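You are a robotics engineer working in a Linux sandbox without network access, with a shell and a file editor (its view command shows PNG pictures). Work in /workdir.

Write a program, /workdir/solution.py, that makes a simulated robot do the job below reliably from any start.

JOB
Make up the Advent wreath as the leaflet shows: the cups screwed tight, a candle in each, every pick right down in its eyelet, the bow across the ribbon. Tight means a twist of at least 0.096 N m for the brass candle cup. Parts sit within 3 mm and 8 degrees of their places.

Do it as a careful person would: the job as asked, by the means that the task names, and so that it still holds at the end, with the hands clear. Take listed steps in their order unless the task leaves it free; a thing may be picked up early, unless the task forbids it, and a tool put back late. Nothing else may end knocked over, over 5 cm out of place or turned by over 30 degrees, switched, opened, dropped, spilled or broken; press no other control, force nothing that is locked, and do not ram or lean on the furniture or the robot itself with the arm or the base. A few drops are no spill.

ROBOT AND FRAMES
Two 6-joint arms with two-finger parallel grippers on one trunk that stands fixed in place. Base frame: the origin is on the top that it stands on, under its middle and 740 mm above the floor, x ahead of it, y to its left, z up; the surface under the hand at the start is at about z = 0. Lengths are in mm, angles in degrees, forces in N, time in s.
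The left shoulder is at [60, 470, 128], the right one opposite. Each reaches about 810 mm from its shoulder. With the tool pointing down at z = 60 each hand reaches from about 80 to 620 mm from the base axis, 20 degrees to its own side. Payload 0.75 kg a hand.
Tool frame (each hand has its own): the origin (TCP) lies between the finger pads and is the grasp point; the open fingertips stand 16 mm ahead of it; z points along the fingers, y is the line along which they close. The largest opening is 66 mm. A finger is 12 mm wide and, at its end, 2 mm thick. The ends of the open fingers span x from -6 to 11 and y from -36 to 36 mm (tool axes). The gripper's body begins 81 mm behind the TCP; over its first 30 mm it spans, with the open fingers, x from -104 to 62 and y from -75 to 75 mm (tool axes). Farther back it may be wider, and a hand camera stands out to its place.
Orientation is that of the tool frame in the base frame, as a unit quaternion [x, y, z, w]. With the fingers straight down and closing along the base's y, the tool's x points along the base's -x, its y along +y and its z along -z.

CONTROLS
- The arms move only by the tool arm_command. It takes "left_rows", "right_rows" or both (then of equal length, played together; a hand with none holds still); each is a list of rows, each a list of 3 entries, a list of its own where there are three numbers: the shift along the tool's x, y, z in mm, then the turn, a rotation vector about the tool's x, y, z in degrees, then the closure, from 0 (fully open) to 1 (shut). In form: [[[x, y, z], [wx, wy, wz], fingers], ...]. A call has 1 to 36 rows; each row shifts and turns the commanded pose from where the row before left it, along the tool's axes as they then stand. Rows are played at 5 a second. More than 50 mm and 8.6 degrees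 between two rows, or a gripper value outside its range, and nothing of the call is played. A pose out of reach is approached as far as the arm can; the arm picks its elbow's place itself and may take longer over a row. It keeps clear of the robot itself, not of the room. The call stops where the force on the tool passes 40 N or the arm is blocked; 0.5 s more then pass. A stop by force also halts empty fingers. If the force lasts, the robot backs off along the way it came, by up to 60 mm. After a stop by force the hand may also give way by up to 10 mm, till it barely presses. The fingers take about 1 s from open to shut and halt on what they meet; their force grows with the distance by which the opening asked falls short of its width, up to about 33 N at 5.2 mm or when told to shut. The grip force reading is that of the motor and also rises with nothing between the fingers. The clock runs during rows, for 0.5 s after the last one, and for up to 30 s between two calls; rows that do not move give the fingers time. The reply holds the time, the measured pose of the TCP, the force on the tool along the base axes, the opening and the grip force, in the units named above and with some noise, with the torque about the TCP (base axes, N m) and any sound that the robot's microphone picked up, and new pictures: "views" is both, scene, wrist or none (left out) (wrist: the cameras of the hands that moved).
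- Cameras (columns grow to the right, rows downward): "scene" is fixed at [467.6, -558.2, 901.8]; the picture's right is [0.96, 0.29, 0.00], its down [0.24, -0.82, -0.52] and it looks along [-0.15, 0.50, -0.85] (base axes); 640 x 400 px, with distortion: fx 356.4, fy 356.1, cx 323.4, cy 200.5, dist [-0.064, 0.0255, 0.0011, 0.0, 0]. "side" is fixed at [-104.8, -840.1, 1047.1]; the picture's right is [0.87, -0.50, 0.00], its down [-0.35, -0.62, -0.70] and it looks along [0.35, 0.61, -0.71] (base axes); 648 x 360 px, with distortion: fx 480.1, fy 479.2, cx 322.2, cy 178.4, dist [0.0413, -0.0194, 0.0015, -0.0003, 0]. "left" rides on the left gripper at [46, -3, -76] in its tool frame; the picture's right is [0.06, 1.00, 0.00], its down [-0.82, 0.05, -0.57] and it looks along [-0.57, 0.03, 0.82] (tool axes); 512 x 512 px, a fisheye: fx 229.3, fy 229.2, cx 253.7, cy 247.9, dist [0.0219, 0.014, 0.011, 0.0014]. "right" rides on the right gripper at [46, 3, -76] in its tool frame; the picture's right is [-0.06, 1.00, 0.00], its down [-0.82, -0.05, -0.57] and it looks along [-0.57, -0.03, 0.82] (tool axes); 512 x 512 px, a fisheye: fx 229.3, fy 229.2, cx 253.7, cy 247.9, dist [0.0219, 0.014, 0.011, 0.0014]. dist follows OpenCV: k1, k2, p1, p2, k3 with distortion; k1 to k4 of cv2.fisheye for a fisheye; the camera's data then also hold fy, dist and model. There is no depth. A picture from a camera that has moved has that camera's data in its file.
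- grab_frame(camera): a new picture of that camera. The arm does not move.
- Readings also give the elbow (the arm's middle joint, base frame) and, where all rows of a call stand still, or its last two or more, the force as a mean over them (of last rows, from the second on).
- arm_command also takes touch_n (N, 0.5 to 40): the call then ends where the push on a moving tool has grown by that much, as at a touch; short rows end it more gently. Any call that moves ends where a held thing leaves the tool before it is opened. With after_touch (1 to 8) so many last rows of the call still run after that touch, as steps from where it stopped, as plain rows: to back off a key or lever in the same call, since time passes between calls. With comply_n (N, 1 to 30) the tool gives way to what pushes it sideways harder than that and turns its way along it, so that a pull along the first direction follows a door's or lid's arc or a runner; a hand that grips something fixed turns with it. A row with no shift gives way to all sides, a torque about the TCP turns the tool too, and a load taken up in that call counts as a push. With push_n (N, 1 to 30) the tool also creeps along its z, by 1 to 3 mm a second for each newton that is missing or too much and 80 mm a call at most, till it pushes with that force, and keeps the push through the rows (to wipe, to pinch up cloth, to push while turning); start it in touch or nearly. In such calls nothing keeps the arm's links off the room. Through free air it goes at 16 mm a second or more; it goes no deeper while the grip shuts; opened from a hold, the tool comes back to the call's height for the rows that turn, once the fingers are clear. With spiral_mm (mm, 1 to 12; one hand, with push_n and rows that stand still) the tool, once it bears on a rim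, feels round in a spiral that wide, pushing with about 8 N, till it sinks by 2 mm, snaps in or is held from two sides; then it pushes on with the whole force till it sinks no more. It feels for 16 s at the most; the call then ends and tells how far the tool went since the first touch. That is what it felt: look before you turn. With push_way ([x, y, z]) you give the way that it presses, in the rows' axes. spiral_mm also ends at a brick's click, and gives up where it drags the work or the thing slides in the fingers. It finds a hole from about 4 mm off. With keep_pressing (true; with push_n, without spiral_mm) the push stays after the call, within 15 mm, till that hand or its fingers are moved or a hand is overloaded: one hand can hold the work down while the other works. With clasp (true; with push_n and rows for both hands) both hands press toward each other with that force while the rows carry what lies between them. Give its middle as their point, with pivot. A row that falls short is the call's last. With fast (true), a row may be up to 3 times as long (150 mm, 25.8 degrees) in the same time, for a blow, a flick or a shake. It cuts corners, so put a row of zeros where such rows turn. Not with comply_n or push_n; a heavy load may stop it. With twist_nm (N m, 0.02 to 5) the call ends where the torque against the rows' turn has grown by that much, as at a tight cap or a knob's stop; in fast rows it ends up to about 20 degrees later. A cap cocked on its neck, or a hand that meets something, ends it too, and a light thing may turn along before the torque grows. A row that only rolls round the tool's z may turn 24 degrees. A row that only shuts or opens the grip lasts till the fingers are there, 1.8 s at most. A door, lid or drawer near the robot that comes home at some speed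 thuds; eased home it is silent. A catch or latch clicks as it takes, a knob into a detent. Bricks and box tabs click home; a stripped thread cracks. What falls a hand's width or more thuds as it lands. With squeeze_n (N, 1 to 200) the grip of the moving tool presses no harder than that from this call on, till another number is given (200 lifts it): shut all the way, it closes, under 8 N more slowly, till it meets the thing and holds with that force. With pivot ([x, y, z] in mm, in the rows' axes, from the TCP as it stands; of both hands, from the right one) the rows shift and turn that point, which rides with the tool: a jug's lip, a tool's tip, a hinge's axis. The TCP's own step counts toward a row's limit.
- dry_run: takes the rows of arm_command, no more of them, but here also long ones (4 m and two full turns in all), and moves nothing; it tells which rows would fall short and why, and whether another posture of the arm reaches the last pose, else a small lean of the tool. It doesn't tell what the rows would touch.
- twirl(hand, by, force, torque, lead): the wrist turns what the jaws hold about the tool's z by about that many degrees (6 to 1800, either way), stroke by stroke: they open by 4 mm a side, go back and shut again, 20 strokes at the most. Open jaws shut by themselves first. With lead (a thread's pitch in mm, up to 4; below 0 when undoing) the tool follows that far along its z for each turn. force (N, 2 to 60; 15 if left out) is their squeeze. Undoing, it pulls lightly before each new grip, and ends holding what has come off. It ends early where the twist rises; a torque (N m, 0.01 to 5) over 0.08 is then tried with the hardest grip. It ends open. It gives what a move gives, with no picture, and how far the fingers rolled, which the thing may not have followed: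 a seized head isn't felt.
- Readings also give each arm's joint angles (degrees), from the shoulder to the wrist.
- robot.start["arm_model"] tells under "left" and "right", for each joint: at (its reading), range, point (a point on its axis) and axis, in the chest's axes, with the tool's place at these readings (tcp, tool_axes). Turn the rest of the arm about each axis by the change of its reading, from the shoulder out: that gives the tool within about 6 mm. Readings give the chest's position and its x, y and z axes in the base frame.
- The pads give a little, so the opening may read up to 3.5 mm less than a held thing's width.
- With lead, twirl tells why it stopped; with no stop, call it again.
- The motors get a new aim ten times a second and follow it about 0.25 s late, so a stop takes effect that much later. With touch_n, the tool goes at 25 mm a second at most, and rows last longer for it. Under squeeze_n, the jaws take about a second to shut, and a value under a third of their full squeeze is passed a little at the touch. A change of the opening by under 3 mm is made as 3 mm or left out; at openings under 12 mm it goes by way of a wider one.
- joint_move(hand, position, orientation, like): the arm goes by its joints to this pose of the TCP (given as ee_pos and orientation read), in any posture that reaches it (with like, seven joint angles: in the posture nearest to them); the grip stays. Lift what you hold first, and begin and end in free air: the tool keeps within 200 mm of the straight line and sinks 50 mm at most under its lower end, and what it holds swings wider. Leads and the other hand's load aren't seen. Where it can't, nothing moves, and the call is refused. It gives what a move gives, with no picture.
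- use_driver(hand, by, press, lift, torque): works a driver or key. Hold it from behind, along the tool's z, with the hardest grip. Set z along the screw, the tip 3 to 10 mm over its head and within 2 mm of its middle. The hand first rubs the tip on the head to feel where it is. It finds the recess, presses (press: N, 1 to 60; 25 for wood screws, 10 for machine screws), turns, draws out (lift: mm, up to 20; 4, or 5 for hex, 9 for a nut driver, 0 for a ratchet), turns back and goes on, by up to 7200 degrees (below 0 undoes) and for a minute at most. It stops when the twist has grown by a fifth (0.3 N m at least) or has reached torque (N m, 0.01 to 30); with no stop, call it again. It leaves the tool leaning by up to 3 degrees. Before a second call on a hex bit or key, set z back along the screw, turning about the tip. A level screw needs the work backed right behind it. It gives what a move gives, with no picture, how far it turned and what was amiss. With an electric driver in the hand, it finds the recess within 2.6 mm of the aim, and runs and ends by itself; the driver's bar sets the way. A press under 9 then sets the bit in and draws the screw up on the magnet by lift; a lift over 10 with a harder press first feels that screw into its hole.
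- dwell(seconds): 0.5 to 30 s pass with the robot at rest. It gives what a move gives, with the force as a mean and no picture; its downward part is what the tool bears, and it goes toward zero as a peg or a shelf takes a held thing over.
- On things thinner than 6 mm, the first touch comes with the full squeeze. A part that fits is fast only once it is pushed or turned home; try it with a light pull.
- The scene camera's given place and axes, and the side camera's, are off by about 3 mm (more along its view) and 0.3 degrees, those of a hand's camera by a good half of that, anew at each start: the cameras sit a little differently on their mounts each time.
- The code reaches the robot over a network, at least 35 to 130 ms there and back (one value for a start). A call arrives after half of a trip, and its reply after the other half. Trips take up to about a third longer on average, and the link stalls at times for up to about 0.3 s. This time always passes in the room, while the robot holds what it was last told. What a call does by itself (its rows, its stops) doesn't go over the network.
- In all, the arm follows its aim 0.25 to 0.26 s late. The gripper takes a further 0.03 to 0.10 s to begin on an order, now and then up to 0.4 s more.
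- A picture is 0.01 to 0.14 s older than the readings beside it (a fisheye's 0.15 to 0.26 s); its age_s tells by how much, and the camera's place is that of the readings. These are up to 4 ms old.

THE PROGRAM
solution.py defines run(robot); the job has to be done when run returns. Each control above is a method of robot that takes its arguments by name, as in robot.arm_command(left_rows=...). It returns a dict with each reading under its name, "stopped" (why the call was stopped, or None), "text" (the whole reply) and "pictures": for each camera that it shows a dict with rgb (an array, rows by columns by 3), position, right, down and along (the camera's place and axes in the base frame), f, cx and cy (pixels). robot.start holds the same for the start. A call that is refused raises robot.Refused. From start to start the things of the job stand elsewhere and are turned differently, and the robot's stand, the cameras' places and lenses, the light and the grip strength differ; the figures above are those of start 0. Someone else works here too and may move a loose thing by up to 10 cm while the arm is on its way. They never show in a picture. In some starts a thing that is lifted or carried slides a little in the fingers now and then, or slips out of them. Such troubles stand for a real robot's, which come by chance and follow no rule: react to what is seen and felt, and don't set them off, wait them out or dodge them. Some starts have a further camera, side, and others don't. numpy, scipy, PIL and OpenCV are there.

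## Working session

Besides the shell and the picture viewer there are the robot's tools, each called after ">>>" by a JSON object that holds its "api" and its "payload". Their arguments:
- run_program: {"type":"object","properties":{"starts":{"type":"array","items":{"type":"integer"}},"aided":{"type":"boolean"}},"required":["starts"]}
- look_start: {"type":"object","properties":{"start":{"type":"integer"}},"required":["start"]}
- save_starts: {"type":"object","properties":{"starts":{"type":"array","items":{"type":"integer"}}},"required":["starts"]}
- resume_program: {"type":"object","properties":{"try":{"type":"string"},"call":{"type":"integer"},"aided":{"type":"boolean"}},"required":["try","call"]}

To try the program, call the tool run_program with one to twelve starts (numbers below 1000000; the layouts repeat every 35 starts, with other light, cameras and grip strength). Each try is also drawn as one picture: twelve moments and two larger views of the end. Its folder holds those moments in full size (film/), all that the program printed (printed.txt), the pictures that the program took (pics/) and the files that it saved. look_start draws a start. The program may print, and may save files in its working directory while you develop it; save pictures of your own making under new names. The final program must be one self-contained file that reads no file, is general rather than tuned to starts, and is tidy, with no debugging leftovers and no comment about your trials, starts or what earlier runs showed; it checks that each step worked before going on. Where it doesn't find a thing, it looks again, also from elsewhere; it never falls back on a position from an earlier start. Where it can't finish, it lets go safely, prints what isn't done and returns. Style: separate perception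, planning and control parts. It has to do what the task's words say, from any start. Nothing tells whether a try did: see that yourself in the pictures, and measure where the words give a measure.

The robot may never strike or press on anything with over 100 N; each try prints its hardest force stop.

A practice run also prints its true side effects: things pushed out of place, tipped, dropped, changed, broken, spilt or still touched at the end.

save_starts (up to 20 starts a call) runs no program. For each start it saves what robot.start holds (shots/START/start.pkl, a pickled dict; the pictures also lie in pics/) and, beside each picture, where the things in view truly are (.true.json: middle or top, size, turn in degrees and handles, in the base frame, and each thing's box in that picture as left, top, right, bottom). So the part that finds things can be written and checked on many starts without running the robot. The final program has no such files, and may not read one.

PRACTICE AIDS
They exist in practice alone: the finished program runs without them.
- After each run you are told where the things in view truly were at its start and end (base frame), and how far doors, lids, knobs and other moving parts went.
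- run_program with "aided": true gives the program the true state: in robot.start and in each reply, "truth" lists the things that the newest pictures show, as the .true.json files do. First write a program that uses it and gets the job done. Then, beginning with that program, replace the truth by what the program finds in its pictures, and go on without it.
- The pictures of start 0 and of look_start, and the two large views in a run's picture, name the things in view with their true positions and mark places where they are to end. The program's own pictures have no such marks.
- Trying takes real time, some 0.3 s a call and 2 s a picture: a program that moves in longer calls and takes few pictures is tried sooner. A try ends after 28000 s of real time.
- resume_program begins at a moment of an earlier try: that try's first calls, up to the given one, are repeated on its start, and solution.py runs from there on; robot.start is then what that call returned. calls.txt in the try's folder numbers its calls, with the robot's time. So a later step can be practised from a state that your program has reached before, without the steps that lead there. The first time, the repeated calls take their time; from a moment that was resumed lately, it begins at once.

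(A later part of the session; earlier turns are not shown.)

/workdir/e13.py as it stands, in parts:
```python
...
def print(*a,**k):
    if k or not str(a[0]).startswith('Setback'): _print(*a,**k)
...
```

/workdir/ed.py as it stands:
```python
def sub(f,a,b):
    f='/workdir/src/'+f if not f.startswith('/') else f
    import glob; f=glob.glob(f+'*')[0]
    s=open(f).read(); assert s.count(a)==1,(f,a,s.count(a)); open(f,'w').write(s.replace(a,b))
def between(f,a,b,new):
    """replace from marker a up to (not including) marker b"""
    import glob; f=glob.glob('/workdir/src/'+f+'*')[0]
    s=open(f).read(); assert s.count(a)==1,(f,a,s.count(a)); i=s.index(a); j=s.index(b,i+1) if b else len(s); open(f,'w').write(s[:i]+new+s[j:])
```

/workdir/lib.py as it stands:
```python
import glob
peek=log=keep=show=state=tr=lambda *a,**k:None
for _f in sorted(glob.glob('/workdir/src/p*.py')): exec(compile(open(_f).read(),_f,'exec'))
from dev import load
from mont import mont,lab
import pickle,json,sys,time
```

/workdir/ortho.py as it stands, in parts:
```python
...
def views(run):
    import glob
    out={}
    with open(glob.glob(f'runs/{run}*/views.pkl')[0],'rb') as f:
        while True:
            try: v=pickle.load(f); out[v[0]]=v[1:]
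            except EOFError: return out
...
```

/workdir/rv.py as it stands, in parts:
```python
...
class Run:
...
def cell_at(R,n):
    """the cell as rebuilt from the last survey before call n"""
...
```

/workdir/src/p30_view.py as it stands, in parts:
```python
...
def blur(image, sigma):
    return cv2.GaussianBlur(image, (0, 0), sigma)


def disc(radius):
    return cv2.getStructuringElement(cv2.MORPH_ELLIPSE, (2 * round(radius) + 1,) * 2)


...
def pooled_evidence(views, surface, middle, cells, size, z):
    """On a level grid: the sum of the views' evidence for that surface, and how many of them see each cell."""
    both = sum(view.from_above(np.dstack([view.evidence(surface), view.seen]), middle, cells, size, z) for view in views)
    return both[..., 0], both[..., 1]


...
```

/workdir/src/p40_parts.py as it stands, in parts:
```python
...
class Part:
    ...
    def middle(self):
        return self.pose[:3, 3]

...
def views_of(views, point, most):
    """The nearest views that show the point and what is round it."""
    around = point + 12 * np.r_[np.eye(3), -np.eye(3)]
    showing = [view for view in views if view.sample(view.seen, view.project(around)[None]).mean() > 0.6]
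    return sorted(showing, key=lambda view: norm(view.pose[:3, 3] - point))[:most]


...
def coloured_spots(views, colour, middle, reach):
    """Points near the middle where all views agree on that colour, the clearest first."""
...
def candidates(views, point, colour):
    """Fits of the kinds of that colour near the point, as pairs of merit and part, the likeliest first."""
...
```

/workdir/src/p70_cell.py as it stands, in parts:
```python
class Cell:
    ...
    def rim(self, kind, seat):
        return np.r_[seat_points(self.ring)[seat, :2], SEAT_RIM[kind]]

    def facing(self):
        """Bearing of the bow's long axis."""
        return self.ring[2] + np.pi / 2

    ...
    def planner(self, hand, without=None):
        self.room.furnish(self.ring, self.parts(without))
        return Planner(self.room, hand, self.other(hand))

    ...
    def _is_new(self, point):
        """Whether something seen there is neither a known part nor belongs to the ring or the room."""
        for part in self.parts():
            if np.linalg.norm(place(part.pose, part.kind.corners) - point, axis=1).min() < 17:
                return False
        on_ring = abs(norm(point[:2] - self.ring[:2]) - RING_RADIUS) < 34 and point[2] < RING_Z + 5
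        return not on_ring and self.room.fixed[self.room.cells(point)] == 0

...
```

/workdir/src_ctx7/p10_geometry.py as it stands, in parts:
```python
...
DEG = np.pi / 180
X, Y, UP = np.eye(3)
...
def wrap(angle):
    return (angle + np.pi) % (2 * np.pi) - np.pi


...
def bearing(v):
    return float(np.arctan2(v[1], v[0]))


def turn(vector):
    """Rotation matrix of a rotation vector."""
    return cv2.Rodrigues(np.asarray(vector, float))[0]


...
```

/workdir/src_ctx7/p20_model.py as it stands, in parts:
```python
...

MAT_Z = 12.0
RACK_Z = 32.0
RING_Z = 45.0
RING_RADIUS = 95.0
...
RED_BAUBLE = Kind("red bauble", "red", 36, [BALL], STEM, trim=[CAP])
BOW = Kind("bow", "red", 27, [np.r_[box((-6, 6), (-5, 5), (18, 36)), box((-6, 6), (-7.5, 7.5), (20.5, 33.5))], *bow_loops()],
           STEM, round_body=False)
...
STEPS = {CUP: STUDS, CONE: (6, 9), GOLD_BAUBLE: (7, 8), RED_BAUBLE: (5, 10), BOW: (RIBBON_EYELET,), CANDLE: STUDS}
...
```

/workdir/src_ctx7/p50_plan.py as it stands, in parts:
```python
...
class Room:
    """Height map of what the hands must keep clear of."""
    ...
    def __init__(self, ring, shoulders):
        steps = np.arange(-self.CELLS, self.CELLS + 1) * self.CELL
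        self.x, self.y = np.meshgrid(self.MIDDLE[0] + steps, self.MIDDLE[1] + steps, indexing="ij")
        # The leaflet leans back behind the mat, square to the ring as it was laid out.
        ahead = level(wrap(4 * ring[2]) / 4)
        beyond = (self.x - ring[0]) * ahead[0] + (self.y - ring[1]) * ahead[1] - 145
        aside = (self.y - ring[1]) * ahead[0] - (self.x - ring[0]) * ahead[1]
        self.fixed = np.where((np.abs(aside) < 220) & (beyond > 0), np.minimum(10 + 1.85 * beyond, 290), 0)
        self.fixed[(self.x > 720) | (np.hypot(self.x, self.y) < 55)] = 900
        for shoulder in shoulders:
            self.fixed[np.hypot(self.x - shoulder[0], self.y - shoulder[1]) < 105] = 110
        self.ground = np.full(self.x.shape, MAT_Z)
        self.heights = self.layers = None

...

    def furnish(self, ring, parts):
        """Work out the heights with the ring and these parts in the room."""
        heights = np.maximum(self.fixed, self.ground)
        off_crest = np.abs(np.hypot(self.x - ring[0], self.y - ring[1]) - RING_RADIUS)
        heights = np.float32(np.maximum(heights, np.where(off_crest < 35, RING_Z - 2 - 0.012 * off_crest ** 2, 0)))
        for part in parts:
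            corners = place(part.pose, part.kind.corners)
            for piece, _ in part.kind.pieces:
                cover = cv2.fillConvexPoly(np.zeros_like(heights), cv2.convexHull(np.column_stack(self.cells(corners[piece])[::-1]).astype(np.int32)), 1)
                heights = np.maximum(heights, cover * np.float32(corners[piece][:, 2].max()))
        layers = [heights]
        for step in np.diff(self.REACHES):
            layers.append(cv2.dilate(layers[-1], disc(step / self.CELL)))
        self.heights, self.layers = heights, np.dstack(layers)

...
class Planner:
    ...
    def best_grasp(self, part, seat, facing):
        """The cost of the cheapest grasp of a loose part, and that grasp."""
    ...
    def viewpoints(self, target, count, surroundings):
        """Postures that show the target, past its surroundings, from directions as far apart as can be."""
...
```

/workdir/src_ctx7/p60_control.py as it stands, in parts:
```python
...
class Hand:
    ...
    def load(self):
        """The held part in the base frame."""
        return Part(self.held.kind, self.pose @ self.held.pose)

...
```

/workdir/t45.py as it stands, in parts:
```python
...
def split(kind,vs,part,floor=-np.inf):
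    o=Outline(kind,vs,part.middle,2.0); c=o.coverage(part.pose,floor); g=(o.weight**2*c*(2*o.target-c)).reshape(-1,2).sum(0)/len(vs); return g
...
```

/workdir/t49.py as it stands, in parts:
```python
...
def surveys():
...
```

```bash
cd /workdir && cat src/p80_job.py; cat build.py; cat e13.py; cat ed.py
```

```text
# ======================================================================================
# The job
# ======================================================================================

SQUEEZE = 25  # N
TIGHT = 0.12  # N m beyond the twist of a cup that turns freely; the leaflet asks for 0.096
THREAD_LENGTH = 3.5
THREAD_PITCH = 1.0


class Job:
    """The steps of the leaflet."""

    def __init__(self, robot):
        self.cell = Cell(robot)
        self.to_do = [(kind, seat) for kind, seats in STEPS.items() for seat in seats]

    # ---- getting a part into a hand ----

    def take(self, hand, part, grasp, doubt):
        """Close in on a part whose place is known within that doubt, and grip it."""
        cell, kind = self.cell, part.kind
        hand.grip(grasp.opening)
        cell.travel(hand, hand.posture(backed(part.pose @ grasp.tool, 45)))
        view = cell.view_of(hand, part.middle)
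        seen = measure(kind, [view], part.pose, np.r_[np.full(3, doubt), np.full(3, 0.4 * doubt * DEG)], floor_of(part))
        show(view, seen, 'hover')  # dev
        if seen.quality < 0.4:
            raise Trouble(f"the {kind.name} is not where it was")
        ray = unit(part.middle - view.pose[:3, 3])
        pose = shifted(seen.pose, 2 / doubt * 0.8 * ray * ((part.middle - seen.middle) @ ray))
        tool = pose @ grasp.tool
        hand.follow(hand.line(backed(tool, 27), 10))
        hand.follow(hand.line(backed(tool, 10), 6))
        hand.follow(hand.line(tool, 4))
        log('   at', difference(tool, hand.pose)[:3])  # dev
        pose = inverse(hand.pose) @ pose
        self.close(hand, grasp, kind)
        hand.held = Part(kind, frame(pose[:3, 3] * (1, 0, 1), swing(pose[:3, 2], pose[:3, 2] * (1, 0, 1)) @ pose[:3, :3]))

    def close(self, hand, grasp, kind):
        width = hand.grip(0, rows=3, squeeze_n=SQUEEZE)
        state(hand, 'closed')  # dev
        if not max(grasp.width - 6, 1.5) < width < grasp.width + 4:
            raise Trouble(f"the {kind.name} is not between the fingers")

    def pick_up(self, kind, seat):
        """Find a part and lift it; returns the hand that holds it."""
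        cell = self.cell
        part = cell.find(kind)
        options = [(*cell.planner(hand, part).best_grasp(part, cell.rim(kind, seat), cell.facing()), hand) for hand in cell.hands]
        _, grasp, hand = min(options, key=lambda option: option[0])
        if grasp is None:
            raise Trouble(f"neither hand can get at the {kind.name}")
        log('grasp', hand.name, 'cost %.1f' % _, grasp.family[0], grasp.family[1] / DEG)  # dev
        cell.park(cell.other(hand))
        self.take(hand, part, grasp, 2)
        cell.loose.remove(part)
        hand.shift(22 * UP, 4, free=False)
        hand.shift(18 * UP)
        return hand

    def look_at_load(self, hand, tool, touched=False):
        """Measure how the part lies in the fingers, somewhere near that tool pose; returns the view."""
        self.cell.travel(hand, self.cell.planner(hand).plain_background(tool))
        view = self.cell.view(hand)
        held = measure_held(view, hand.held, touched)
        log('   held moved', difference(hand.held.pose, held.pose) / np.r_[1, 1, 1, DEG, DEG, DEG], 'tip', held.tip, 'op', hand.opening, *['%.2f' % o[0].on_edges for o in measure_held.options])  # dev
        show(view.of_load(held.kind), held, 'held')  # dev
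        if held.on_edges < 0.25:
            raise Trouble(f"the {held.kind.name} is not seen clearly in the hand")
        hand.held = held
        view.hide(hand.load)
        return view

    def hand_over(self, giver, seat):
        """Pass the held part to the other hand; returns that hand."""
        cell, taker, kind = self.cell, self.cell.other(giver), giver.held.kind
        if giver.opening > 10:  # The fingers hide a pick that they hold by its stem.
            self.look_at_load(giver, giver.pose)
        grasp, posture = cell.planner(taker).taking_over(cell.planner(giver), cell.rim(kind, seat), cell.facing())
        if grasp is None:
            raise Trouble(f"the {kind.name} cannot be passed on as it is held")
        log('handover to', taker.name, grasp.family[0], grasp.family[1] / DEG, giver.kin.forward(posture)[:3, 3], posture / DEG)  # dev
        cell.travel(giver, posture)
        self.take(taker, giver.load, grasp, 5)
        giver.let_go(giver.opening + 14)
        giver.shift(-45 * giver.pose[:3, 2])
        cell.park(giver)
        return taker

    # ---- putting it in its seat ----

    def seating(self, hand, seat):
        """The tool's pose with the held part's tip at the seat's rim; None if the hand cannot get it there."""
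        cell, kind = self.cell, hand.held.kind
        _, pose = cell.planner(hand, seat).seating(hand.held, cell.rim(kind, seat), cell.facing())
        return None if pose is None else pose @ inverse(hand.held.pose)

    def sight(self, hand, seat, tool, view):
        """Look past the load at the seat; returns its rim."""
        cell, kind = self.cell, hand.held.kind
        radius, below = {CUP: (18, 6), CANDLE: (24, 12)}.get(kind, (11, 0))
        expected = cell.rim(kind, seat)
        for _ in range(2):
            rim = cell.rim(kind, seat)
            lookouts = cell.planner(hand).lookouts(shifted(tool, rim - expected), view, rim - below * UP + radius * SPOKES)
            for posture in list(itertools.islice(lookouts, 3)):
                cell.travel(hand, posture)
                view = cell.view(hand)
                rim = cell.sight_seat(view, kind, seat)
                if rim is not None:
                    show(view, hand.load, 'above', rim)  # dev
                    return rim
            cell.locate_ring(hand)
        raise Trouble(f"the seat for the {kind.name} is not to be seen")

    def feel_in(self, hand, tool, misses):
        """Touch down gently a few times round that tool pose, noting the misses; returns whether the tip has entered."""
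        kind, tip = hand.held.kind, hand.held.tip
        rim, opening, dragged = place(tool, tip), hand.opening, 0.0
        ray = rim - (tool @ hand.kin.mount())[:3, 3]
        # A cup sinks only a little onto its stud, so the stud's top is felt first.
        inside = -np.inf if kind is CUP else -7
        for touch in range(-(kind is CUP), 3):
            offset = next_touch(misses[-9:], ray) if touch >= 0 else 5.5 * cross(UP, level(bearing(ray)))
            passed, height = hand.touch_down(shifted(tool, offset), tip, SEAT_DEPTH[kind] + 6)
            miss = np.r_[passed[:2], height] - rim
            log('   poke', touch, np.array([level(bearing(ray)), cross(UP, level(bearing(ray))), UP]) @ miss, 'end', (hand.load.tip - passed)[:2], hand.force, hand.opening)  # dev
            peek(self.cell, hand, kind, rim)  # dev
            if miss[2] < inside:
                return True
            misses.append(miss)
            inside = max(inside, miss[2] - 2.7) if kind is CUP else inside
            dragged += kind.has_stem * (hand.load.tip - passed) @ level(bearing(ray))
            hand.shift(12 * UP, 4, free=False)
            if abs(hand.opening - opening) > 0.5 or abs(dragged) > 1:
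                break
        return False

    def insert(self, hand, seat):
        """Put the held part into its seat, passing it to the other hand if need be; returns the hand that did."""
        cell, kind, misses = self.cell, hand.held.kind, []
        for _ in range(12):
            tool = self.seating(hand, seat)
            if tool is not None:
                view = self.look_at_load(hand, tool, touched=bool(misses))
                tool = self.seating(hand, seat)
            if tool is None:
                hand, misses = self.hand_over(hand, seat), []
                continue
            facing = cell.facing()
            rim = self.sight(hand, seat, tool, view)
            rotation = turn(UP * (0 if kind.round else cell.facing() - facing)) @ tool[:3, :3]
            if self.feel_in(hand, frame(rim - rotation @ hand.held.tip, rotation), misses):
                break
        else:
            raise Trouble(f"the {kind.name} does not go into its seat")
        for _ in range(0 if kind is CUP else 4):
            before = hand.load.tip[2]
            hand.press(3)
            log('   press', hand.load.tip - rim, hand.force, hand.opening)  # dev
            if before - 1 < hand.load.tip[2] < rim[2] - SEAT_DEPTH[kind] + 2:
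                break
        hand.let_go(hand.opening + 16)
        hand.shift(-45 * hand.pose[:3, 2])
        return hand

    def mount(self, kind, seat):
        cell = self.cell
        hand = self.insert(self.pick_up(kind, seat), seat)
        cell.mounted.append((kind, seat))
        if not cell.is_seated(hand, kind, seat, THREAD_LENGTH * (kind is CUP)):
            cell.mounted.pop()
            raise Trouble(f"the {kind.name} does not sit right")

    # ---- screwing a cup down ----

    def stroke(self, hand, cup, span, twists):
        """Turn the gripped cup by up to that angle, noting the twists; returns whether it has come tight."""
        start = hand.pose
        axis = cup.middle + start[:3, 1] * (start[:3, 1] @ (start[:3, 3] - cup.middle))
        poses = [frame(axis, turn(-UP * angle)) @ shifted(start, -axis) for angle in np.arange(0, span + DEG, 5 * DEG)]
        aims = hand.aims(hand.through(poses), push=2)
        hand.command(aims[:1] * 2)
        done, rises, opening = 1, [0.0] * 5, hand.opening
        while done < len(aims) and hand.opening > opening - 1:
            count = 1 if max(rises[-2:]) > TIGHT / 2.3 else 3
            hand.command(aims[done:done + count])
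            done += count
            rises.append(hand.twist - np.clip(np.median(twists), 0.01, 0.07))
            twists.append(hand.twist)
            if np.mean(rises[-5:]) > TIGHT or np.mean(rises[-3:]) > 1.35 * TIGHT:
                log('   twist', 5 * done, np.round(np.array(rises[-9:]) * 100), hand.force, hand.opening)  # dev
                return True
        log('   twist', 5 * done, np.round(np.array(rises[5:]) * 100), hand.force, hand.opening)  # dev
        return False

    def screw_down(self, seat):
        cell = self.cell
        plans = [(*cell.planner(hand, seat).strokes(cell.seated(CUP, seat)), hand) for hand in cell.hands]
        _, grasps, hand = max(plans, key=lambda plan: plan[0])
        if grasps is None:
            raise Trouble("neither hand can turn the cup")
        log('screw', hand.name, 'lean', round(grasps[0].family[1] / DEG), 'span', 10 * len(grasps) - 10)  # dev
        cell.park(cell.other(hand))
        hand.grip(SCREW_OPENING)
        cell.travel(hand, hand.posture(backed(cell.seated(CUP, seat).pose @ grasps[0].tool, 28)))
        twists, rise, was_tight = [0.05] * 7, THREAD_LENGTH, False
        for _ in range(int(6 * 36 / (len(grasps) - 1)) + 2):
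            view = cell.view(hand)
            cup = cell.sight_cup(view, seat, rise)
            tr(cell, view, CUP, cell.rim(CUP, seat))  # dev
            if cup is None:
                cell.mounted.remove((CUP, seat))
                raise Trouble("the cup has come off its stud")
            for lift, step in ((7, 6), (0, 3)):
                hand.follow(hand.line(shifted(cup.pose @ grasps[0].tool, lift * UP), step))
            log('   at', difference(cup.pose @ grasps[0].tool, hand.pose)[:3])  # dev
            self.close(hand, grasps[0], CUP)
            tight = self.stroke(hand, cup, 10 * (len(grasps) - 1) * DEG, twists)
            hand.let_go(SCREW_OPENING)
            if tight and (was_tight or rise < 1.3):
                hand.shift(-25 * hand.pose[:3, 2])
                view = cell.view(hand); cell.sight_cup(view, seat, 0); tr(cell, view, CUP, cell.rim(CUP, seat))  # dev
                return
            rise, was_tight = max(rise - THREAD_PITCH * (len(grasps) - 1) / 36, 0.5), tight
            reached = np.argmin([norm(difference(cup.pose @ grasp.tool, hand.pose)[3:]) for grasp in grasps])
            back = [*grasps[reached::-1], *grasps[:1] * max(3 - reached, 0)]
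            hand.follow(hand.through([shifted(cup.pose @ grasp.tool, min(5 * k, 14) * UP) for k, grasp in enumerate(back)]))
        raise Trouble("the cup does not come tight")

    # ---- the whole ----

    def put_down(self, hand):
        """Leave whatever the hand holds on a free spot, and open."""
        hand.renew_aim()
        if hand.held and hand.grip(0, rows=4) > 1.5:
            tool = self.cell.planner(hand).free_spot()
            self.cell.travel(hand, hand.posture(shifted(tool, 30 * UP)))
            hand.touch_down(tool, np.zeros(3), 15)
            self.cell.loose.append(hand.load)
        hand.let_go(hand.opening + 16)

    def recover(self):
        """Empty the hands and find the ring and the parts anew."""
        for hand in sorted(self.cell.hands, key=lambda hand: bool(hand.held)):
            self.put_down(hand)
            self.cell.park(hand)
            hand.grip(Hand.OPEN)
        self.cell.locate_ring(self.cell.hands[0])
        self.cell.survey()

    def do_step(self, kind, seat):
        for attempt in range(5):
            try:
                if attempt:
                    self.recover()
                if (kind, seat) not in self.cell.mounted:
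                    self.mount(kind, seat)
                if kind is CUP:
                    self.screw_down(seat)
                return
            except Trouble as trouble:
                print(f"Setback: {trouble}.")
                log('TROUBLE', trouble)  # dev
        raise Trouble(f"the {kind.name} could not be fitted")

    def clear_away(self):
        """Take both hands back, empty."""
        for hand in sorted(self.cell.hands, key=lambda hand: bool(hand.held)):
            try:
                self.put_down(hand)
                self.cell.park(hand)
            except Trouble as trouble:
                print(f"Setback: {trouble}.")

    def do_all(self):
        self.cell.calibrate()
        self.cell.survey()
        while self.to_do:
            log('=====', self.to_do[0][0].name, self.to_do[0][1])  # dev
            self.do_step(*self.to_do[0])
            self.to_do.pop(0)


def run(robot):
    robot = recorded(robot)  # dev
    job = Job(robot)
    try:
        job.do_all()
    except Trouble as trouble:
        print(f"Giving up: {trouble}.")
    if job.cell.room:
        job.clear_away()
    print("Not done: " + ", ".join(kind.name for kind, _ in job.to_do) + "." if job.to_do else "The wreath is made up.")
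import glob,sys,re
def source(): return ''.join(open(f).read() for f in sorted(glob.glob('/workdir/src/p*.py')))
if __name__=='__main__':
    s=source()
    if len(sys.argv)>1:   # experiment: library + dev hooks + experiment file
        s+='\n'+open('/workdir/devhooks.py').read()+'\n'+open(sys.argv[1]).read()
    else:
        s=''.join(l for l in s.splitlines(True) if not l.rstrip().endswith('# dev'))
    open('/workdir/solution.py','w').write(s.rstrip()+'\n')
    compile(s,'solution.py','exec')
_print=print
def print(*a,**k):
    if k or not str(a[0]).startswith('Setback'): _print(*a,**k)
_run=run
def run(robot):
    try: _run(robot)
    except Exception as e: log('EXC',traceback.format_exc()[-900:]); print('CRASH',repr(e)[:200])
def sub(f,a,b):
    f='/workdir/src/'+f if not f.startswith('/') else f
    import glob; f=glob.glob(f+'*')[0]
    s=open(f).read(); assert s.count(a)==1,(f,a,s.count(a)); open(f,'w').write(s.replace(a,b))
def between(f,a,b,new):
    """replace from marker a up to (not including) marker b"""
    import glob; f=glob.glob('/workdir/src/'+f+'*')[0]
    s=open(f).read(); assert s.count(a)==1,(f,a,s.count(a)); i=s.index(a); j=s.index(b,i+1) if b else len(s); open(f,'w').write(s[:i]+new+s[j:])
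```

```bash
cd /workdir && cat t49.py; cat t46.py; cat rv.py; cat devhooks.py | head -80
```

```text
from rv import *
import os
def surveys():
    if not os.path.exists('cache/surv.pkl'):
        out=[]
        for d in sorted(glob.glob('runs/02[24]_*')):
            R=Run(d[5:]); m=int([l for l in open(d+'/dev.txt') if ' survey ' in l][0].split()[0]); X=[]
            for n in sorted(k for k in R.V if k<=m)[-14:]:
                name,kw,e=R.L[n]; v=R.view(n); h='left' if 'left_rows' in kw else 'right'; k=dict(v.kin.__dict__); k['lens']=dict(v.kin.lens.__dict__)
                X.append(dict(kin=k,pic=e['pictures'][h],reading=v.reading,opening=v.opening,bal=white_balance(R.start['pictures'][h]['rgb']),kind='cup',pose=np.eye(4)))
            out.append((d[5:],R.start['truth'],X))
        pickle.dump(out,open('cache/surv.pkl','wb'))
    for run,T,X in pickle.load(open('cache/surv.pkl','rb')):
        c=[t for t in T if t['name']=='advent candle']; a=np.radians(c[0]['yaw']+90); nominal=np.r_[(np.mean([t['centre'] for t in c],0)+turn(UP*a)@(-83,-270,0))[:2],a]
        r=[t for t in T if t['name']=='fir ring'][0]
        yield run,nominal,np.r_[r['centre'][:2],(r['yaw']-90)*DEG],[unpack(x)[0] for x in X]
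if __name__=='__main__':
  for run,nom,ring,vs in surveys():
    e,s=pooled_evidence(vs,'mat',Room.MIDDLE,240,3.,12); m=cv2.morphologyEx(np.uint8((e>.1*s)&(s>1.5)),cv2.MORPH_OPEN,np.ones((5,5)))
    rm=Room(ring,[]); m[rm.fixed>40]=0
    n,lab_,st,_=cv2.connectedComponentsWithStats(m); big=np.isin(lab_,1+np.flatnonzero(st[1:,4]>1500)); b=cv2.boxPoints(cv2.minAreaRect(np.float32(np.column_stack([rm.x[big],rm.y[big]]))))
    b=(b-nom[:2])@turn(UP*nom[2])[:2,:2]; print(run,*sorted(b.round().tolist(),key=lambda p:(p[0]>0,p[1])),np.sort(st[1:,4])[::-1][:4])
from rv import *
ims=[]
for a in sys.argv[1:]:
    run,n=a.split(':'); R=Run(run); c=cell_at(R,int(n)); rm=c.room
    both=sum(v.from_above(np.dstack([v.rgb*v.seen[...,None],v.seen]),rm.MIDDLE,rm.CELLS,rm.CELL,12)*(1/np.hypot(np.hypot(rm.x-v.pose[0,3],rm.y-v.pose[1,3]),200)**8*1e20)[...,None] for v in c.views)
    im=np.uint8(np.clip(both[...,2::-1]/(both[...,3:]+1e-9),0,255)); im=cv2.resize(im,None,fx=2,fy=2)
    for h,col in((6,(255,0,0)),(20,(0,0,255))):
        cv2.drawContours(im,cv2.findContours(cv2.resize(np.uint8(rm.ground>h),None,fx=2,fy=2,interpolation=0),cv2.RETR_LIST,cv2.CHAIN_APPROX_NONE)[0],-1,col,1)
    cv2.drawContours(im,cv2.findContours(cv2.resize(np.uint8(rm.fixed>0),None,fx=2,fy=2,interpolation=0),cv2.RETR_LIST,cv2.CHAIN_APPROX_NONE)[0],-1,(0,255,255),1)
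    ims.append(np.ascontiguousarray(im[250:760,90:870][::-1,::-1]))
mont(ims,2,'v/a.png')
# rebuild the views and fits of a run
from lib import *
import glob
def _stream(p):
    out=[]
    if not glob.glob(p): return out
    with open(p,'rb') as f:
        while True:
            try: out.append(pickle.load(f))
            except EOFError: return out
class Run:
    def __init__(s,run):
        s.run=run
        s.L={n:(name,kw,e) for n,name,kw,e in load(run)}; d=sorted(glob.glob(f'/workdir/runs/{run}*'),key=len)[0]
        s.start=s.L[0][2]; s.V={v[0]:v for v in _stream(d+'/views.pkl')}; s.F=_stream(d+'/fits.pkl')
        import os
        if os.path.exists(d+'/start.pkl'): s.start=pickle.load(open(d+'/start.pkl','rb'))
    def view(s,n):
        name,kw,e=s.L[n]; h=kw.get('camera') or ('left' if 'left_rows' in kw else 'right'); kin=Kinematics(s.start,h); _,pose,err,reading,opening=s.V[n]; kin.errors=err
        v=View(kin,e['pictures'][h],reading,opening,white_balance(s.start['pictures'][h]['rgb'])); v.n=n; v.truth=e.get('truth'); v.tool=v.pose@inverse(kin.mount()); return v
    def fit(s,n):
        for m,tag,name,pose,rim in s.F:
            if m==n: return Part([k for k in KINDS if k.name==name][0],pose),rim
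def over(view,part,text='',half=None,floor=-np.inf):
    half=half or part.kind.size+4
    w=Window(view,part.middle,half,half/150); im=w.cut(np.ascontiguousarray(view.rgb[...,::-1])); im=np.uint8(255*(np.clip(im,0,255)/255)**.7)
    d=w.draw(part.kind,part.pose,floor)
    for k,col in((0,(255,255,0)),(1,(0,255,255))):
        for c in cv2.findContours(np.uint8(d[...,k]>.5),cv2.RETR_LIST,cv2.CHAIN_APPROX_NONE)[0]:
            c=c[::3,0]; im[c[:,1],c[:,0]]=col
    return lab(im,text)
np.set_printoptions(precision=1,suppress=True,linewidth=200)
def unpack(X):
    kin=Kinematics.__new__(Kinematics); kin.__dict__.update(X['kin']); L=[c for c in globals().values() if isinstance(c,type) and hasattr(c,'pixels')][0]; kin.lens=L.__new__(L); kin.lens.__dict__.update(X['kin']['lens'])
    return View(kin,X['pic'],X['reading'],X['opening'],X['bal']),Part([k for k in KINDS if k.name==X['kind']][0],X['pose'])
def cell_at(R,n):
    """the cell as rebuilt from the last survey before call n"""
    class Rb: start=R.start
    c=Cell(Rb); d=sorted(glob.glob(f'/workdir/runs/{R.run}*'),key=len)[0]; lines=[l for l in open(d+'/dev.txt') if l.split()[0].isdigit() and int(l.split()[0])<=n]
    import re; num=lambda s:np.array([float(x) for x in re.findall(r'-?\d+\.?\d*',s)])
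    ring0=num([l for l in lines if 'misfit' in l][0].split('[')[1]); t=[t for t in R.start['truth'] if t['name']=='fir ring'][0]; ring0[2]=(t['yaw']-90)*DEG
    c.ring=ring0; c.room=Room(ring0,[h.kin.shoulder for h in c.hands]); m=int([l for l in lines if ' survey ' in l][-1].split()[0])
    for l in lines:
        if ' ring [' in l: c.ring=num(l.split(' ring [')[1])[:3]*(1,1,DEG)
    steps=[l.split('=====')[1].strip() for l in lines if '=====' in l]
    c.mounted=[([k for k in KINDS if k.name==s.rsplit(' ',1)[0]][0],int(s.split()[-1])) for s in steps[:-1]]
    c.views=[R.view(k) for k in sorted(k for k in R.V if k<=m)[-14:]]
    for h,v in zip(c.hands,(c.views[0],c.views[-1])): h.kin.errors=v.kin.errors; h.reading=h.aim=h.rest_posture-h.kin.joint_errors(h.kin.weight_torques(h.rest_posture)); h.torques=h.kin.weight_torques(h.reading)
    c.room.map_ground(c.views); return c
import sys,pickle,time,os,traceback; sys.path.insert(0,'/workdir')
from dev import Rec
np.set_printoptions(precision=1,suppress=True,linewidth=250)
REC=[None]; LAST=[None]
def log(*a):
    r=REC[0]
    with open('dev.txt','a') as f: print('%d %.0f'%(r.n,r.last['time_s']) if r else '',*a,file=f)
def state(h,tag=''):
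    log('  ',tag,h.name[0],h.pose[:3,3],'F',h.force,'op',h.opening,h.reply[h.name+'_grasp_force'],h.reply['stopped'] or '')
def keep(view):
    r=REC[0]; view.n=r.n; view.truth=getattr(r,'truth',None)
    with open('views.pkl','ab') as f: pickle.dump((r.n,view.pose,view.kin.errors,view.reading,view.opening),f)
def show(view,part,tag,rim=None):
    kind,pose=part.kind,part.pose
    w=Window(view,pose[:3,3] if rim is None else (pose[:3,3]+rim)/2,kind.size+4,(kind.size+4)/120); im=w.cut(np.ascontiguousarray(view.rgb[...,::-1])); im=np.uint8(255*(np.clip(im,0,255)/255)**.7)
    im[w.seen<.5]=im[w.seen<.5]*.7+[40,0,0]
    d=w.draw(kind,pose)
    for k,col in((0,(255,255,0)),(1,(0,255,255))):
        for c in cv2.findContours(np.uint8(d[...,k]>.5),cv2.RETR_LIST,cv2.CHAIN_APPROX_NONE)[0]:
            c=c[::3,0]; im[c[:,1],c[:,0]]=col
    if rim is not None:
        c=(rim+np.array([level(a)*3.5 for a in np.arange(12)*np.pi/6])-w.eye)@w.rotation; c=np.int32(c[:,:2]*w.focal/c[:,2:]+w.cells/2).clip(0,w.cells-1); im[c[:,1],c[:,0]]=(255,0,255)
    cv2.putText(im,'%d %s'%(view.n,tag),(3,14),0,.5,(0,255,255),1)
    os.makedirs('fit',exist_ok=True); cv2.imwrite('fit/%04d_%s.jpg'%(view.n,tag),im)
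    with open('fits.pkl','ab') as f: pickle.dump((view.n,tag,kind.name,pose,rim),f)
    if rim is None and LAST[0] is not part: LAST[0]=part; log('  ',tag,kind.name,part.middle,'T%.0f q%.2f'%(part.tilt/DEG,part.quality))
def tr(cell,view,kind,p):
    T=view.truth or []
    ring=[t for t in T if t['name']=='fir ring']
    T=[t for t in T if kind.name in t['name'] and ('cup' in t['name'])==(kind is CUP)]
    if T:
        t=min(T,key=lambda t:norm(np.array(t['centre'])[:2]-p[:2])); log('   TRUE',t['name'],t['centre'],'yaw',t['yaw'],'tilt',t['tilt'],t['foot_top_z'],[(r['centre'],r['yaw']) for r in ring])
def recorded(robot):
    REC[0]=Rec(robot); return REC[0]
def cached_start(cell,robot):
    """calibration and first survey, cached by start"""
    st=robot.start
    key='/workdir/cache/c%d_%d_%d.pkl'%(st['pictures']['left']['rgb'].astype(int).sum()//100000,st['left_ee_pos'][0],st['right_ee_pos'][1])
    if os.path.exists(key):
        cell.ring,cell.hands[0].kin.errors,cell.hands[1].kin.errors,ground,loose=pickle.load(open(key,'rb'))
        cell.room=Room(cell.ring,[h.kin.shoulder for h in cell.hands]); cell.room.ground=ground; cell.loose=[Part(KINDS[k],p,q) for k,p,q in loose]
        for h in cell.hands: h.renew_aim(); h.go([h.rest_posture])
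    else:
        cell.calibrate(); cell.survey()
        pickle.dump((cell.ring,cell.hands[0].kin.errors,cell.hands[1].kin.errors,cell.room.ground,[(KINDS.index(p.kind),p.pose,p.quality) for p in cell.loose]),open(key,'wb'))
def peek(cell,hand,kind,p):
    try:
        if 'truth' in cell.robot.start: cell.robot.grab_frame(camera=hand.name); tr(cell,cell.robot,kind,p)
    except Exception as e: log('peek',repr(e))
```

```bash
cd /workdir && cp -r src src_ctx8 && cat > /tmp/e.py <<'EOF'
from ed import *
sub('p20','''MAT_Z = 12.0
''','''MAT_Z = 12.0
MAT_SIZE = np.array([313.0, 794.0])
''')
sub('p30','''# ======================================================================================
# Perception: the ring
# ======================================================================================
''','''# ======================================================================================
# Perception: the mat and the ring
# ======================================================================================

def covered_by(views, surface, middle, cells, size, z):
    """The cells of a level grid on which the views agree that they show that surface."""
    evidence, seen = pooled_evidence(views, surface, middle, cells, size, z)
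    return cv2.morphologyEx(np.float32((evidence > 0.1 * seen) & (seen > 1.5)), cv2.MORPH_OPEN, np.ones((3, 3)))


def find_mat(views, middle, cells, size):
    """The mat's x, y and bearing."""
    covered, best = covered_by(views, "mat", middle, cells, size, MAT_Z), (-1.0, None)
    for angle in np.arange(-4, 4.1, 0.5):
        square = cv2.warpAffine(covered, cv2.getRotationMatrix2D((cells, cells), -angle, 1), covered.shape)
        _, share, _, (j, i) = cv2.minMaxLoc(blur(cv2.blur(square, np.int32(MAT_SIZE[::-1] / size) | 1), 1))
        shift = turn(UP * angle * DEG) @ (i - cells, j - cells, 0) * size
        best = max(best, (share, np.r_[middle + shift[:2], angle * DEG]), key=lambda option: option[0])
    return best[1]

''')
between('p50','''        # The leaflet leans back behind the mat''','''    def furnish(''','''        self.bounds = 900.0 * ((self.x > 720) | (np.hypot(self.x, self.y) < 55))
        for shoulder in shoulders:
            self.bounds[np.hypot(self.x - shoulder[0], self.y - shoulder[1]) < 105] = 110
        self._lay_out(np.r_[ring[0] - 21, ring[1], wrap(4 * ring[2]) / 4])
        self.heights = self.layers = None

    def _lay_out(self, mat):
        """Place the mat, and the leaflet that leans back behind it."""
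        ahead, aside = np.tensordot(turn(-UP * mat[2])[:2, :2], [self.x - mat[0], self.y - mat[1]], 1)
        self.ground = MAT_Z * (np.abs(ahead) < MAT_SIZE[0] / 2 + 2) * (np.abs(aside) < MAT_SIZE[1] / 2 + 2)
        beyond = ahead - MAT_SIZE[0] / 2 - 7
        self.fixed = np.maximum(self.bounds, np.minimum(1.85 * beyond, 290) * (np.abs(aside) < 215))

    def cells(self, points):
        return tuple(np.clip(np.round((points[..., :2] - self.MIDDLE) / self.CELL).astype(int) + self.CELLS, 0, 2 * self.CELLS).T)

    def map_ground(self, views):
        """Take the mat and the wooden racks on it from these views."""
        self._lay_out(find_mat(views, self.MIDDLE, self.CELLS, self.CELL))
        wood = covered_by(views, "wood", self.MIDDLE, self.CELLS, self.CELL, RACK_Z) * (cv2.erode(self.ground, disc(3)) > 0)
        self.ground[cv2.morphologyEx(wood, cv2.MORPH_CLOSE, np.ones((13, 13))) > 0] = RACK_Z

''')
sub('p70','''return not on_ring and self.room.fixed[self.room.cells(point)] == 0''','''return not on_ring and point[2] > self.room.fixed[self.room.cells(point)]''')
EOF
PYTHONPATH=. python /tmp/e.py; cat > t50.py <<'EOF'
from t49 import *
import time
for run,nom,ring,vs in surveys():
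    t=time.time(); m=find_mat(vs,Room.MIDDLE,240,3.); print(run,((m-nom)[:2]@turn(UP*nom[2])[:2,:2]),'%.1f %.1f'%(m[2]/DEG,nom[2]/DEG),'%.1fs'%(time.time()-t))
EOF
python t50.py; python t46.py 024_start94:1900 024_start79:1900
```

```text
022_start0 [-18.4  -5.7] -4.0 -4.0 0.3s
022_start1 [-11.  -6.] 0.0 0.0 0.3s
022_start12 [-26.8  -1. ] 0.0 -1.0 0.3s
022_start14 [-22.5  -1.9] -1.0 -1.0 0.2s
022_start16 [-28.1   1. ] 0.0 -1.0 0.2s
022_start2 [-21.3   3.9] -0.5 -1.0 0.2s
022_start23 [-23.5  -4.4] -2.5 -2.0 0.2s
022_start3 [-21.8  -5.2] 0.0 1.0 0.2s
022_start7 [-21.8   1.1] 0.0 -1.0 0.2s
022_start8 [-19.1  -2.5] -1.5 -2.0 0.2s
024_start102 [-22.2  -2. ] -0.5 0.0 0.2s
024_start70 [-18.4  -5.7] -4.0 -4.0 0.2s
024_start73 [-21.8  -5.2] 0.0 1.0 0.2s
024_start75 [-22.3  -3.1] 4.0 5.0 0.2s
024_start79 [-24.    0.8] 2.5 1.0 0.3s
024_start84 [-22.5  -1.9] -1.0 -1.0 0.2s
024_start91 [-20.8   0. ] -0.5 -1.0 0.3s
024_start92 [-20.4  -0.9] 1.5 1.0 0.2s
024_start93 [-20.5  -4.4] -2.5 -2.0 0.3s
024_start94 [-25.9   3.1] 0.0 -1.0 0.2s
```

View /workdir/v/a.png

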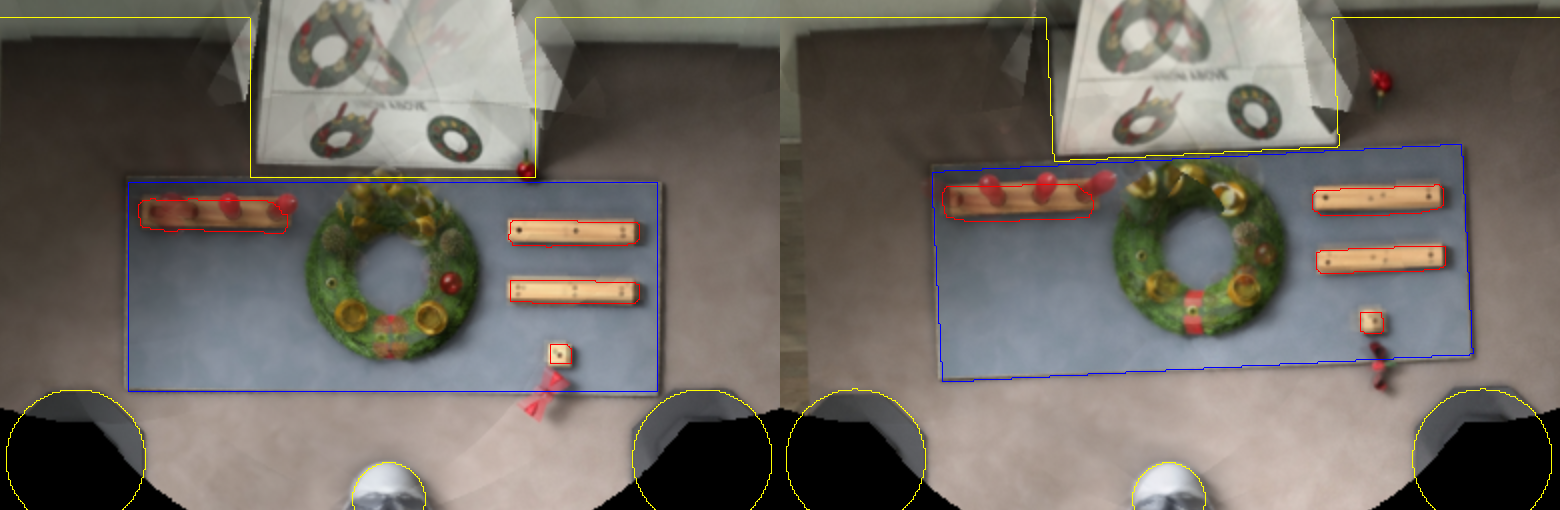

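```bash
cd /workdir && cat > t51.py <<'EOF'
from rv import *
def loose(c):
    views=c.views; c.loose=[]
    for colour in ("red", "gold", "brown"):
        for spot in coloured_spots(views, colour, Room.MIDDLE, 560):
            near = views_of(views, spot, 3)
            if len(near) > 1 and c._is_new(spot):
                c.loose += [part for _, part in candidates(near, spot, colour)[:1] if c._is_new(part.middle)]
if __name__=='__main__':
  for a in sys.argv[1:]:
    run,n=a.split(':'); R=Run(run); c=cell_at(R,int(n)); loose(c)
    print(run,*[f'{p.kind.name[:4]} {p.middle.round()} T{p.tilt / DEG:.0f} q{p.quality:.2f};' for p in c.loose])
    for p in c.loose:
        if p.kind in (RED_BAUBLE,BOW):
            for h in c.hands:
                pl=c.planner(h,p); cost,g=pl.best_grasp(p,c.rim(p.kind,STEPS[p.kind][-1]),c.facing()); print('  ',p.kind.name,h.name,cost,g and (g.family[0],g.family[1]/DEG), 'views',len(c.planner(h).viewpoints(p.middle,3,copy.copy(c.planner(h,p).room))))
EOF
python t51.py 024_start94:1900 024_start79:1900; grep -h "survey" runs/024_start79/dev.txt | cut -c1-330 | tail -3; grep -h "TROUBLE\|TRUE red" runs/024_start79/dev.txt | cut -c1-150 | tail -6
```

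```text
024_start94 red  [ 488. -207.   23.] T150 q0.82; cand [429. 293.  62.] T0 q0.77; cand [429. 174.  62.] T0 q0.77; cand [430. 328.  74.] T72 q0.45; cand [428. 233.  64.] T0 q0.67; bow [ 163. -237.   41.] T6 q0.80; cand [431. 350.  52.] T174 q0.72;
   red bauble left inf None views 3
   red bauble right 17.443350461342202 (np.float64(-29.0), -119.99999999999999) views 3
   bow left inf None views 3
   bow right 0.6086257424991566 (np.float64(1.0), 0.0) views 3
024_start79 cand [450. 255.  66.] T0 q0.71; cand [454. 135.  61.] T0 q0.83; cand [452. 196.  62.] T0 q0.73; cand [447. 316.  62.] T0 q0.81; bow [ 200. -312.   23.] T84 q0.68; red  [ 622. -322.   19.] T71 q0.83;
   bow left inf None views 3
   bow right 18.498246394106403 (np.float64(-20.0), 90.0) views 3
   red bauble left inf None views 0
   red bauble right 20.45694132984966 (np.float64(-29.0), 105.0) views 3
1297 2149 survey cand [452. 195.  61.] T0 q0.83; cand [454. 134.  65.] T0 q0.79; cand [450. 255.  65.] T0 q0.70; cand [448. 316.  62.] T0 q0.80; bow [ 200. -312.   24.] T82 q0.69;
1327 2215 survey cand [449. 255.  63.] T0 q0.82; cand [447. 315.  63.] T0 q0.81; cand [452. 195.  64.] T0 q0.78; cand [454. 136.  63.] T0 q0.78; bow [ 199. -311.   19.] T84 q0.64; red  [ 621. -322.   18.] T77 q0.81;
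1374 2307 survey cand [454. 135.  62.] T0 q0.83; cand [450. 256.  67.] T0 q0.71; cand [452. 196.  62.] T0 q0.73; cand [447. 316.  62.] T0 q0.81; red  [ 622. -322.   19.] T72 q0.83; bow [ 200. -312.   23.] T85 q0.69;
1257 2089    TRUE red bauble pick [610.0, -327.0, 11.0] yaw -113.0 tilt 70 [-16.0, 38.0] [([380.0, -48.0, 32.0], -92.0)]
1257 2089 TROUBLE neither hand can get at the red bauble
1334 2248    TRUE red bauble pick [610.0, -327.0, 11.0] yaw -113.0 tilt 70 [-16.0, 38.0] [([380.0, -48.0, 32.0], -92.0)]
1334 2248 TROUBLE neither hand can get at the red bauble
1381 2343    TRUE red bauble pick [610.0, -327.0, 11.0] yaw -113.0 tilt 70 [-16.0, 38.0] [([380.0, -48.0, 32.0], -92.0)]
1381 2343 TROUBLE neither hand can get at the red bauble
```

```bash
cd /workdir && cat > t52.py <<'EOF'
from rv import *
rows=[]
for d in sorted(glob.glob('runs/02[24]_*')):
    L={n:(name,kw,{k:v for k,v in e.items() if k!='pictures'}) for n,name,kw,e in load(d[5:])}; lines=open(d+'/dev.txt').readlines()
    for i,l in enumerate(lines):
        if '   at [' in l and 'hover' in lines[i-1]:
            n=int(l.split()[0]); h='left' if 'left_rows' in L[n][1] else 'right'
            F=np.array([L[k][2].get(h+'_mean force',L[k][2][h+'_force']) for k in (n-2,n-1,n)]); z=Rotation.from_quat(L[n][2][h+'_orientation']).apply(UP)
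            rows.append((d[5:],n,-(F-F[0])[1:]@z,(F-F[0])[1:,2],np.array([float(x) for x in l.split('[')[1].split(']')[0].split()]),F[:,2]))
A=np.array([np.r_[r[2],r[3],r[5]] for r in rows]); print(len(A)); print(np.percentile(A,[1,10,50,90,99,100],axis=0))
E=np.array([r[4] for r in rows]); print(np.percentile(E,[1,10,50,90,99],axis=0))
for r in sorted(rows,key=lambda r:-r[2].max())[:8]: print(*r)
EOF
python t52.py; grep -B6 "TROUBLE" runs/024_start93/dev.txt | grep -v TRUE | cut -c1-170 | head -50
```

```text
308
[[-1.5 -1.7 -2.4 -2.2 -1.5 -1.9 -1. ]
 [-0.9 -0.8 -1.2 -1.1 -0.5 -0.4 -0.3]
 [ 0.1  0.1  0.   0.   0.8  0.6  0.7]
 [ 1.   1.1  1.1  1.2  1.7  1.6  1.7]
 [ 1.6  4.8  2.2  4.5  2.2  2.3  5.3]
 [ 2.9 36.3  3.5 33.4  2.6  3.6 33.5]]
[[-1.9 -1.9 -1.7]
 [-0.9 -0.9 -0.9]
 [ 0.1 -0.1  0.1]
 [ 1.1  0.8  1.2]
 [ 2.2  2.1  2.6]]
024_start93 1652 [ 2.9 36.3] [ 3.5 33.4] [ 4.1 -2.6  7.1] [ 0.1  3.6 33.5]
024_start94 966 [-0.6 15.6] [ 0.3 12.9] [-2.5  1.4  0.4] [ 1.6  1.9 14.5]
022_start7 976 [-1.1  6.6] [0.1 8.4] [0.4 0.5 0. ] [-0.6 -0.5  7.8]
024_start70 1242 [0.4 4.8] [0.2 4.5] [-1.  -0.1  0.9] [0.7 0.9 5.2]
024_start93 1093 [-0.   4.3] [-0.1  4. ] [-0.4 -0.4  1. ] [1.3 1.2 5.3]
024_start92 1145 [0.2 2.3] [2.2 2.3] [ 0.6 -0.2 -0.5] [-1.3  0.9  1. ]
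022_start0 1095 [1.4 2. ] [1.1 1.3] [-0.7  0.8  0.2] [0.1 1.2 1.4]
022_start0 1793 [1. 2.] [-2.5 -2.2] [-0.1  0.2 -1.1] [ 1.5 -1.  -0.7]
405 671    examine cup [176.2 190.1  20.5] T0 q0.87
405 671 grasp left cost 0.2 13.0 12.0
408 679    hover cup [177.6 190.2  20. ] T0 q0.86
411 683    at [-0.4  0.1 -0.4]
412 684    closed l [176.1 192.   40.9] F [ 0.2 -0.3  0.2] op 38.9 20.9 
412 684 TROUBLE the cup is not between the fingers
--
1243 1922    poke 0 [  0.7  -1.5 -16. ] end [2.3 3.8] [-2.8 -1.3 11.3] 27.3
1245 1924    press [  4.    3.6 -16. ] [ 0.2  2.  11.7] 27.3
1257 1944    done red bauble [ 337.5 -139.3   58.8] T1 q0.75
1257 1944    seated? [ 2.2 -0.6 -3.2] [ 2.2 -0.6 -3.2] askew 0 1.1230104011606723
1257 1944 TROUBLE the red bauble does not sit right
--
1415 2219 ===== bow 4
1424 2246    examine bow [ 183.8 -263.5   21.4] T90 q0.78
1424 2246 grasp right cost 17.9 -20.0 -119.99999999999999
1429 2267    hover bow [ 183.4 -262.5   21.5] T89 q0.62
1432 2271 TROUBLE the right arm stopped in row 4 (right hand): the force on the tool passed its limit at 48 N (the readings are from after the stop); the commanded pose i
1443 2288 locate ring 3.7019054889678955 [365. -42. 178.] was [364.  -48.3 176. ]
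1472 2332 survey cand [464. 249.  64.] T0 q0.81; cand [468. 309.  61.] T0 q0.83; cand [462. 186.  81.] T168 q0.63; cand [459. 129.  61.] T0 q0.79; bow [ 184. -261.   23.]
1480 2372    examine bow [ 183.7 -262.2   22.2] T89 q0.77
1480 2372 grasp right cost 17.6 -20.0 -119.99999999999999
1483 2380    hover bow [ 183.6 -262.3   21.9] T89 q0.55
1486 2385 TROUBLE the right arm stopped in row 4 (right hand): the force on the tool passed its limit at 59 N (the readings are from after the stop); the commanded pose i
1497 2402 locate ring 3.7713959217071533 [365. -42. 178.] was [365. -42. 178.]
1526 2448 survey cand [465. 249.  66.] T0 q0.69; cand [461. 190.  64.] T0 q0.75; cand [468. 309.  63.] T0 q0.81; cand [459. 130.  63.] T0 q0.81; bow [ 184. -261.   24.] T
1534 2491    examine bow [ 183.6 -261.8   22.2] T89 q0.78
1534 2491 grasp right cost 17.7 -20.0 -119.99999999999999
1537 2499    hover bow [ 183.9 -262.2   22.2] T88 q0.66
1540 2504 TROUBLE the right arm stopped in row 4 (right hand): the force on the tool passed its limit at 48 N (the readings are from after the stop); the commanded pose i
1551 2521 locate ring 3.725799560546875 [365. -42. 178.] was [365. -42. 178.]
1580 2565 survey cand [462. 189.  62.] T0 q0.82; cand [465. 249.  63.] T0 q0.78; cand [459. 128.  64.] T0 q0.77; cand [468. 309.  63.] T0 q0.83; bow [ 184. -261.   24.] T
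1588 2609    examine bow [ 183.3 -262.3   20.6] T89 q0.80
1588 2609 grasp right cost 18.2 -20.0 -119.99999999999999
1593 2630    hover bow [ 183.3 -262.3   21.6] T89 q0.63
1596 2634 TROUBLE the right arm stopped in row 4 (right hand): the force on the tool passed its limit at 47 N (the readings are from after the stop); the commanded pose i
```

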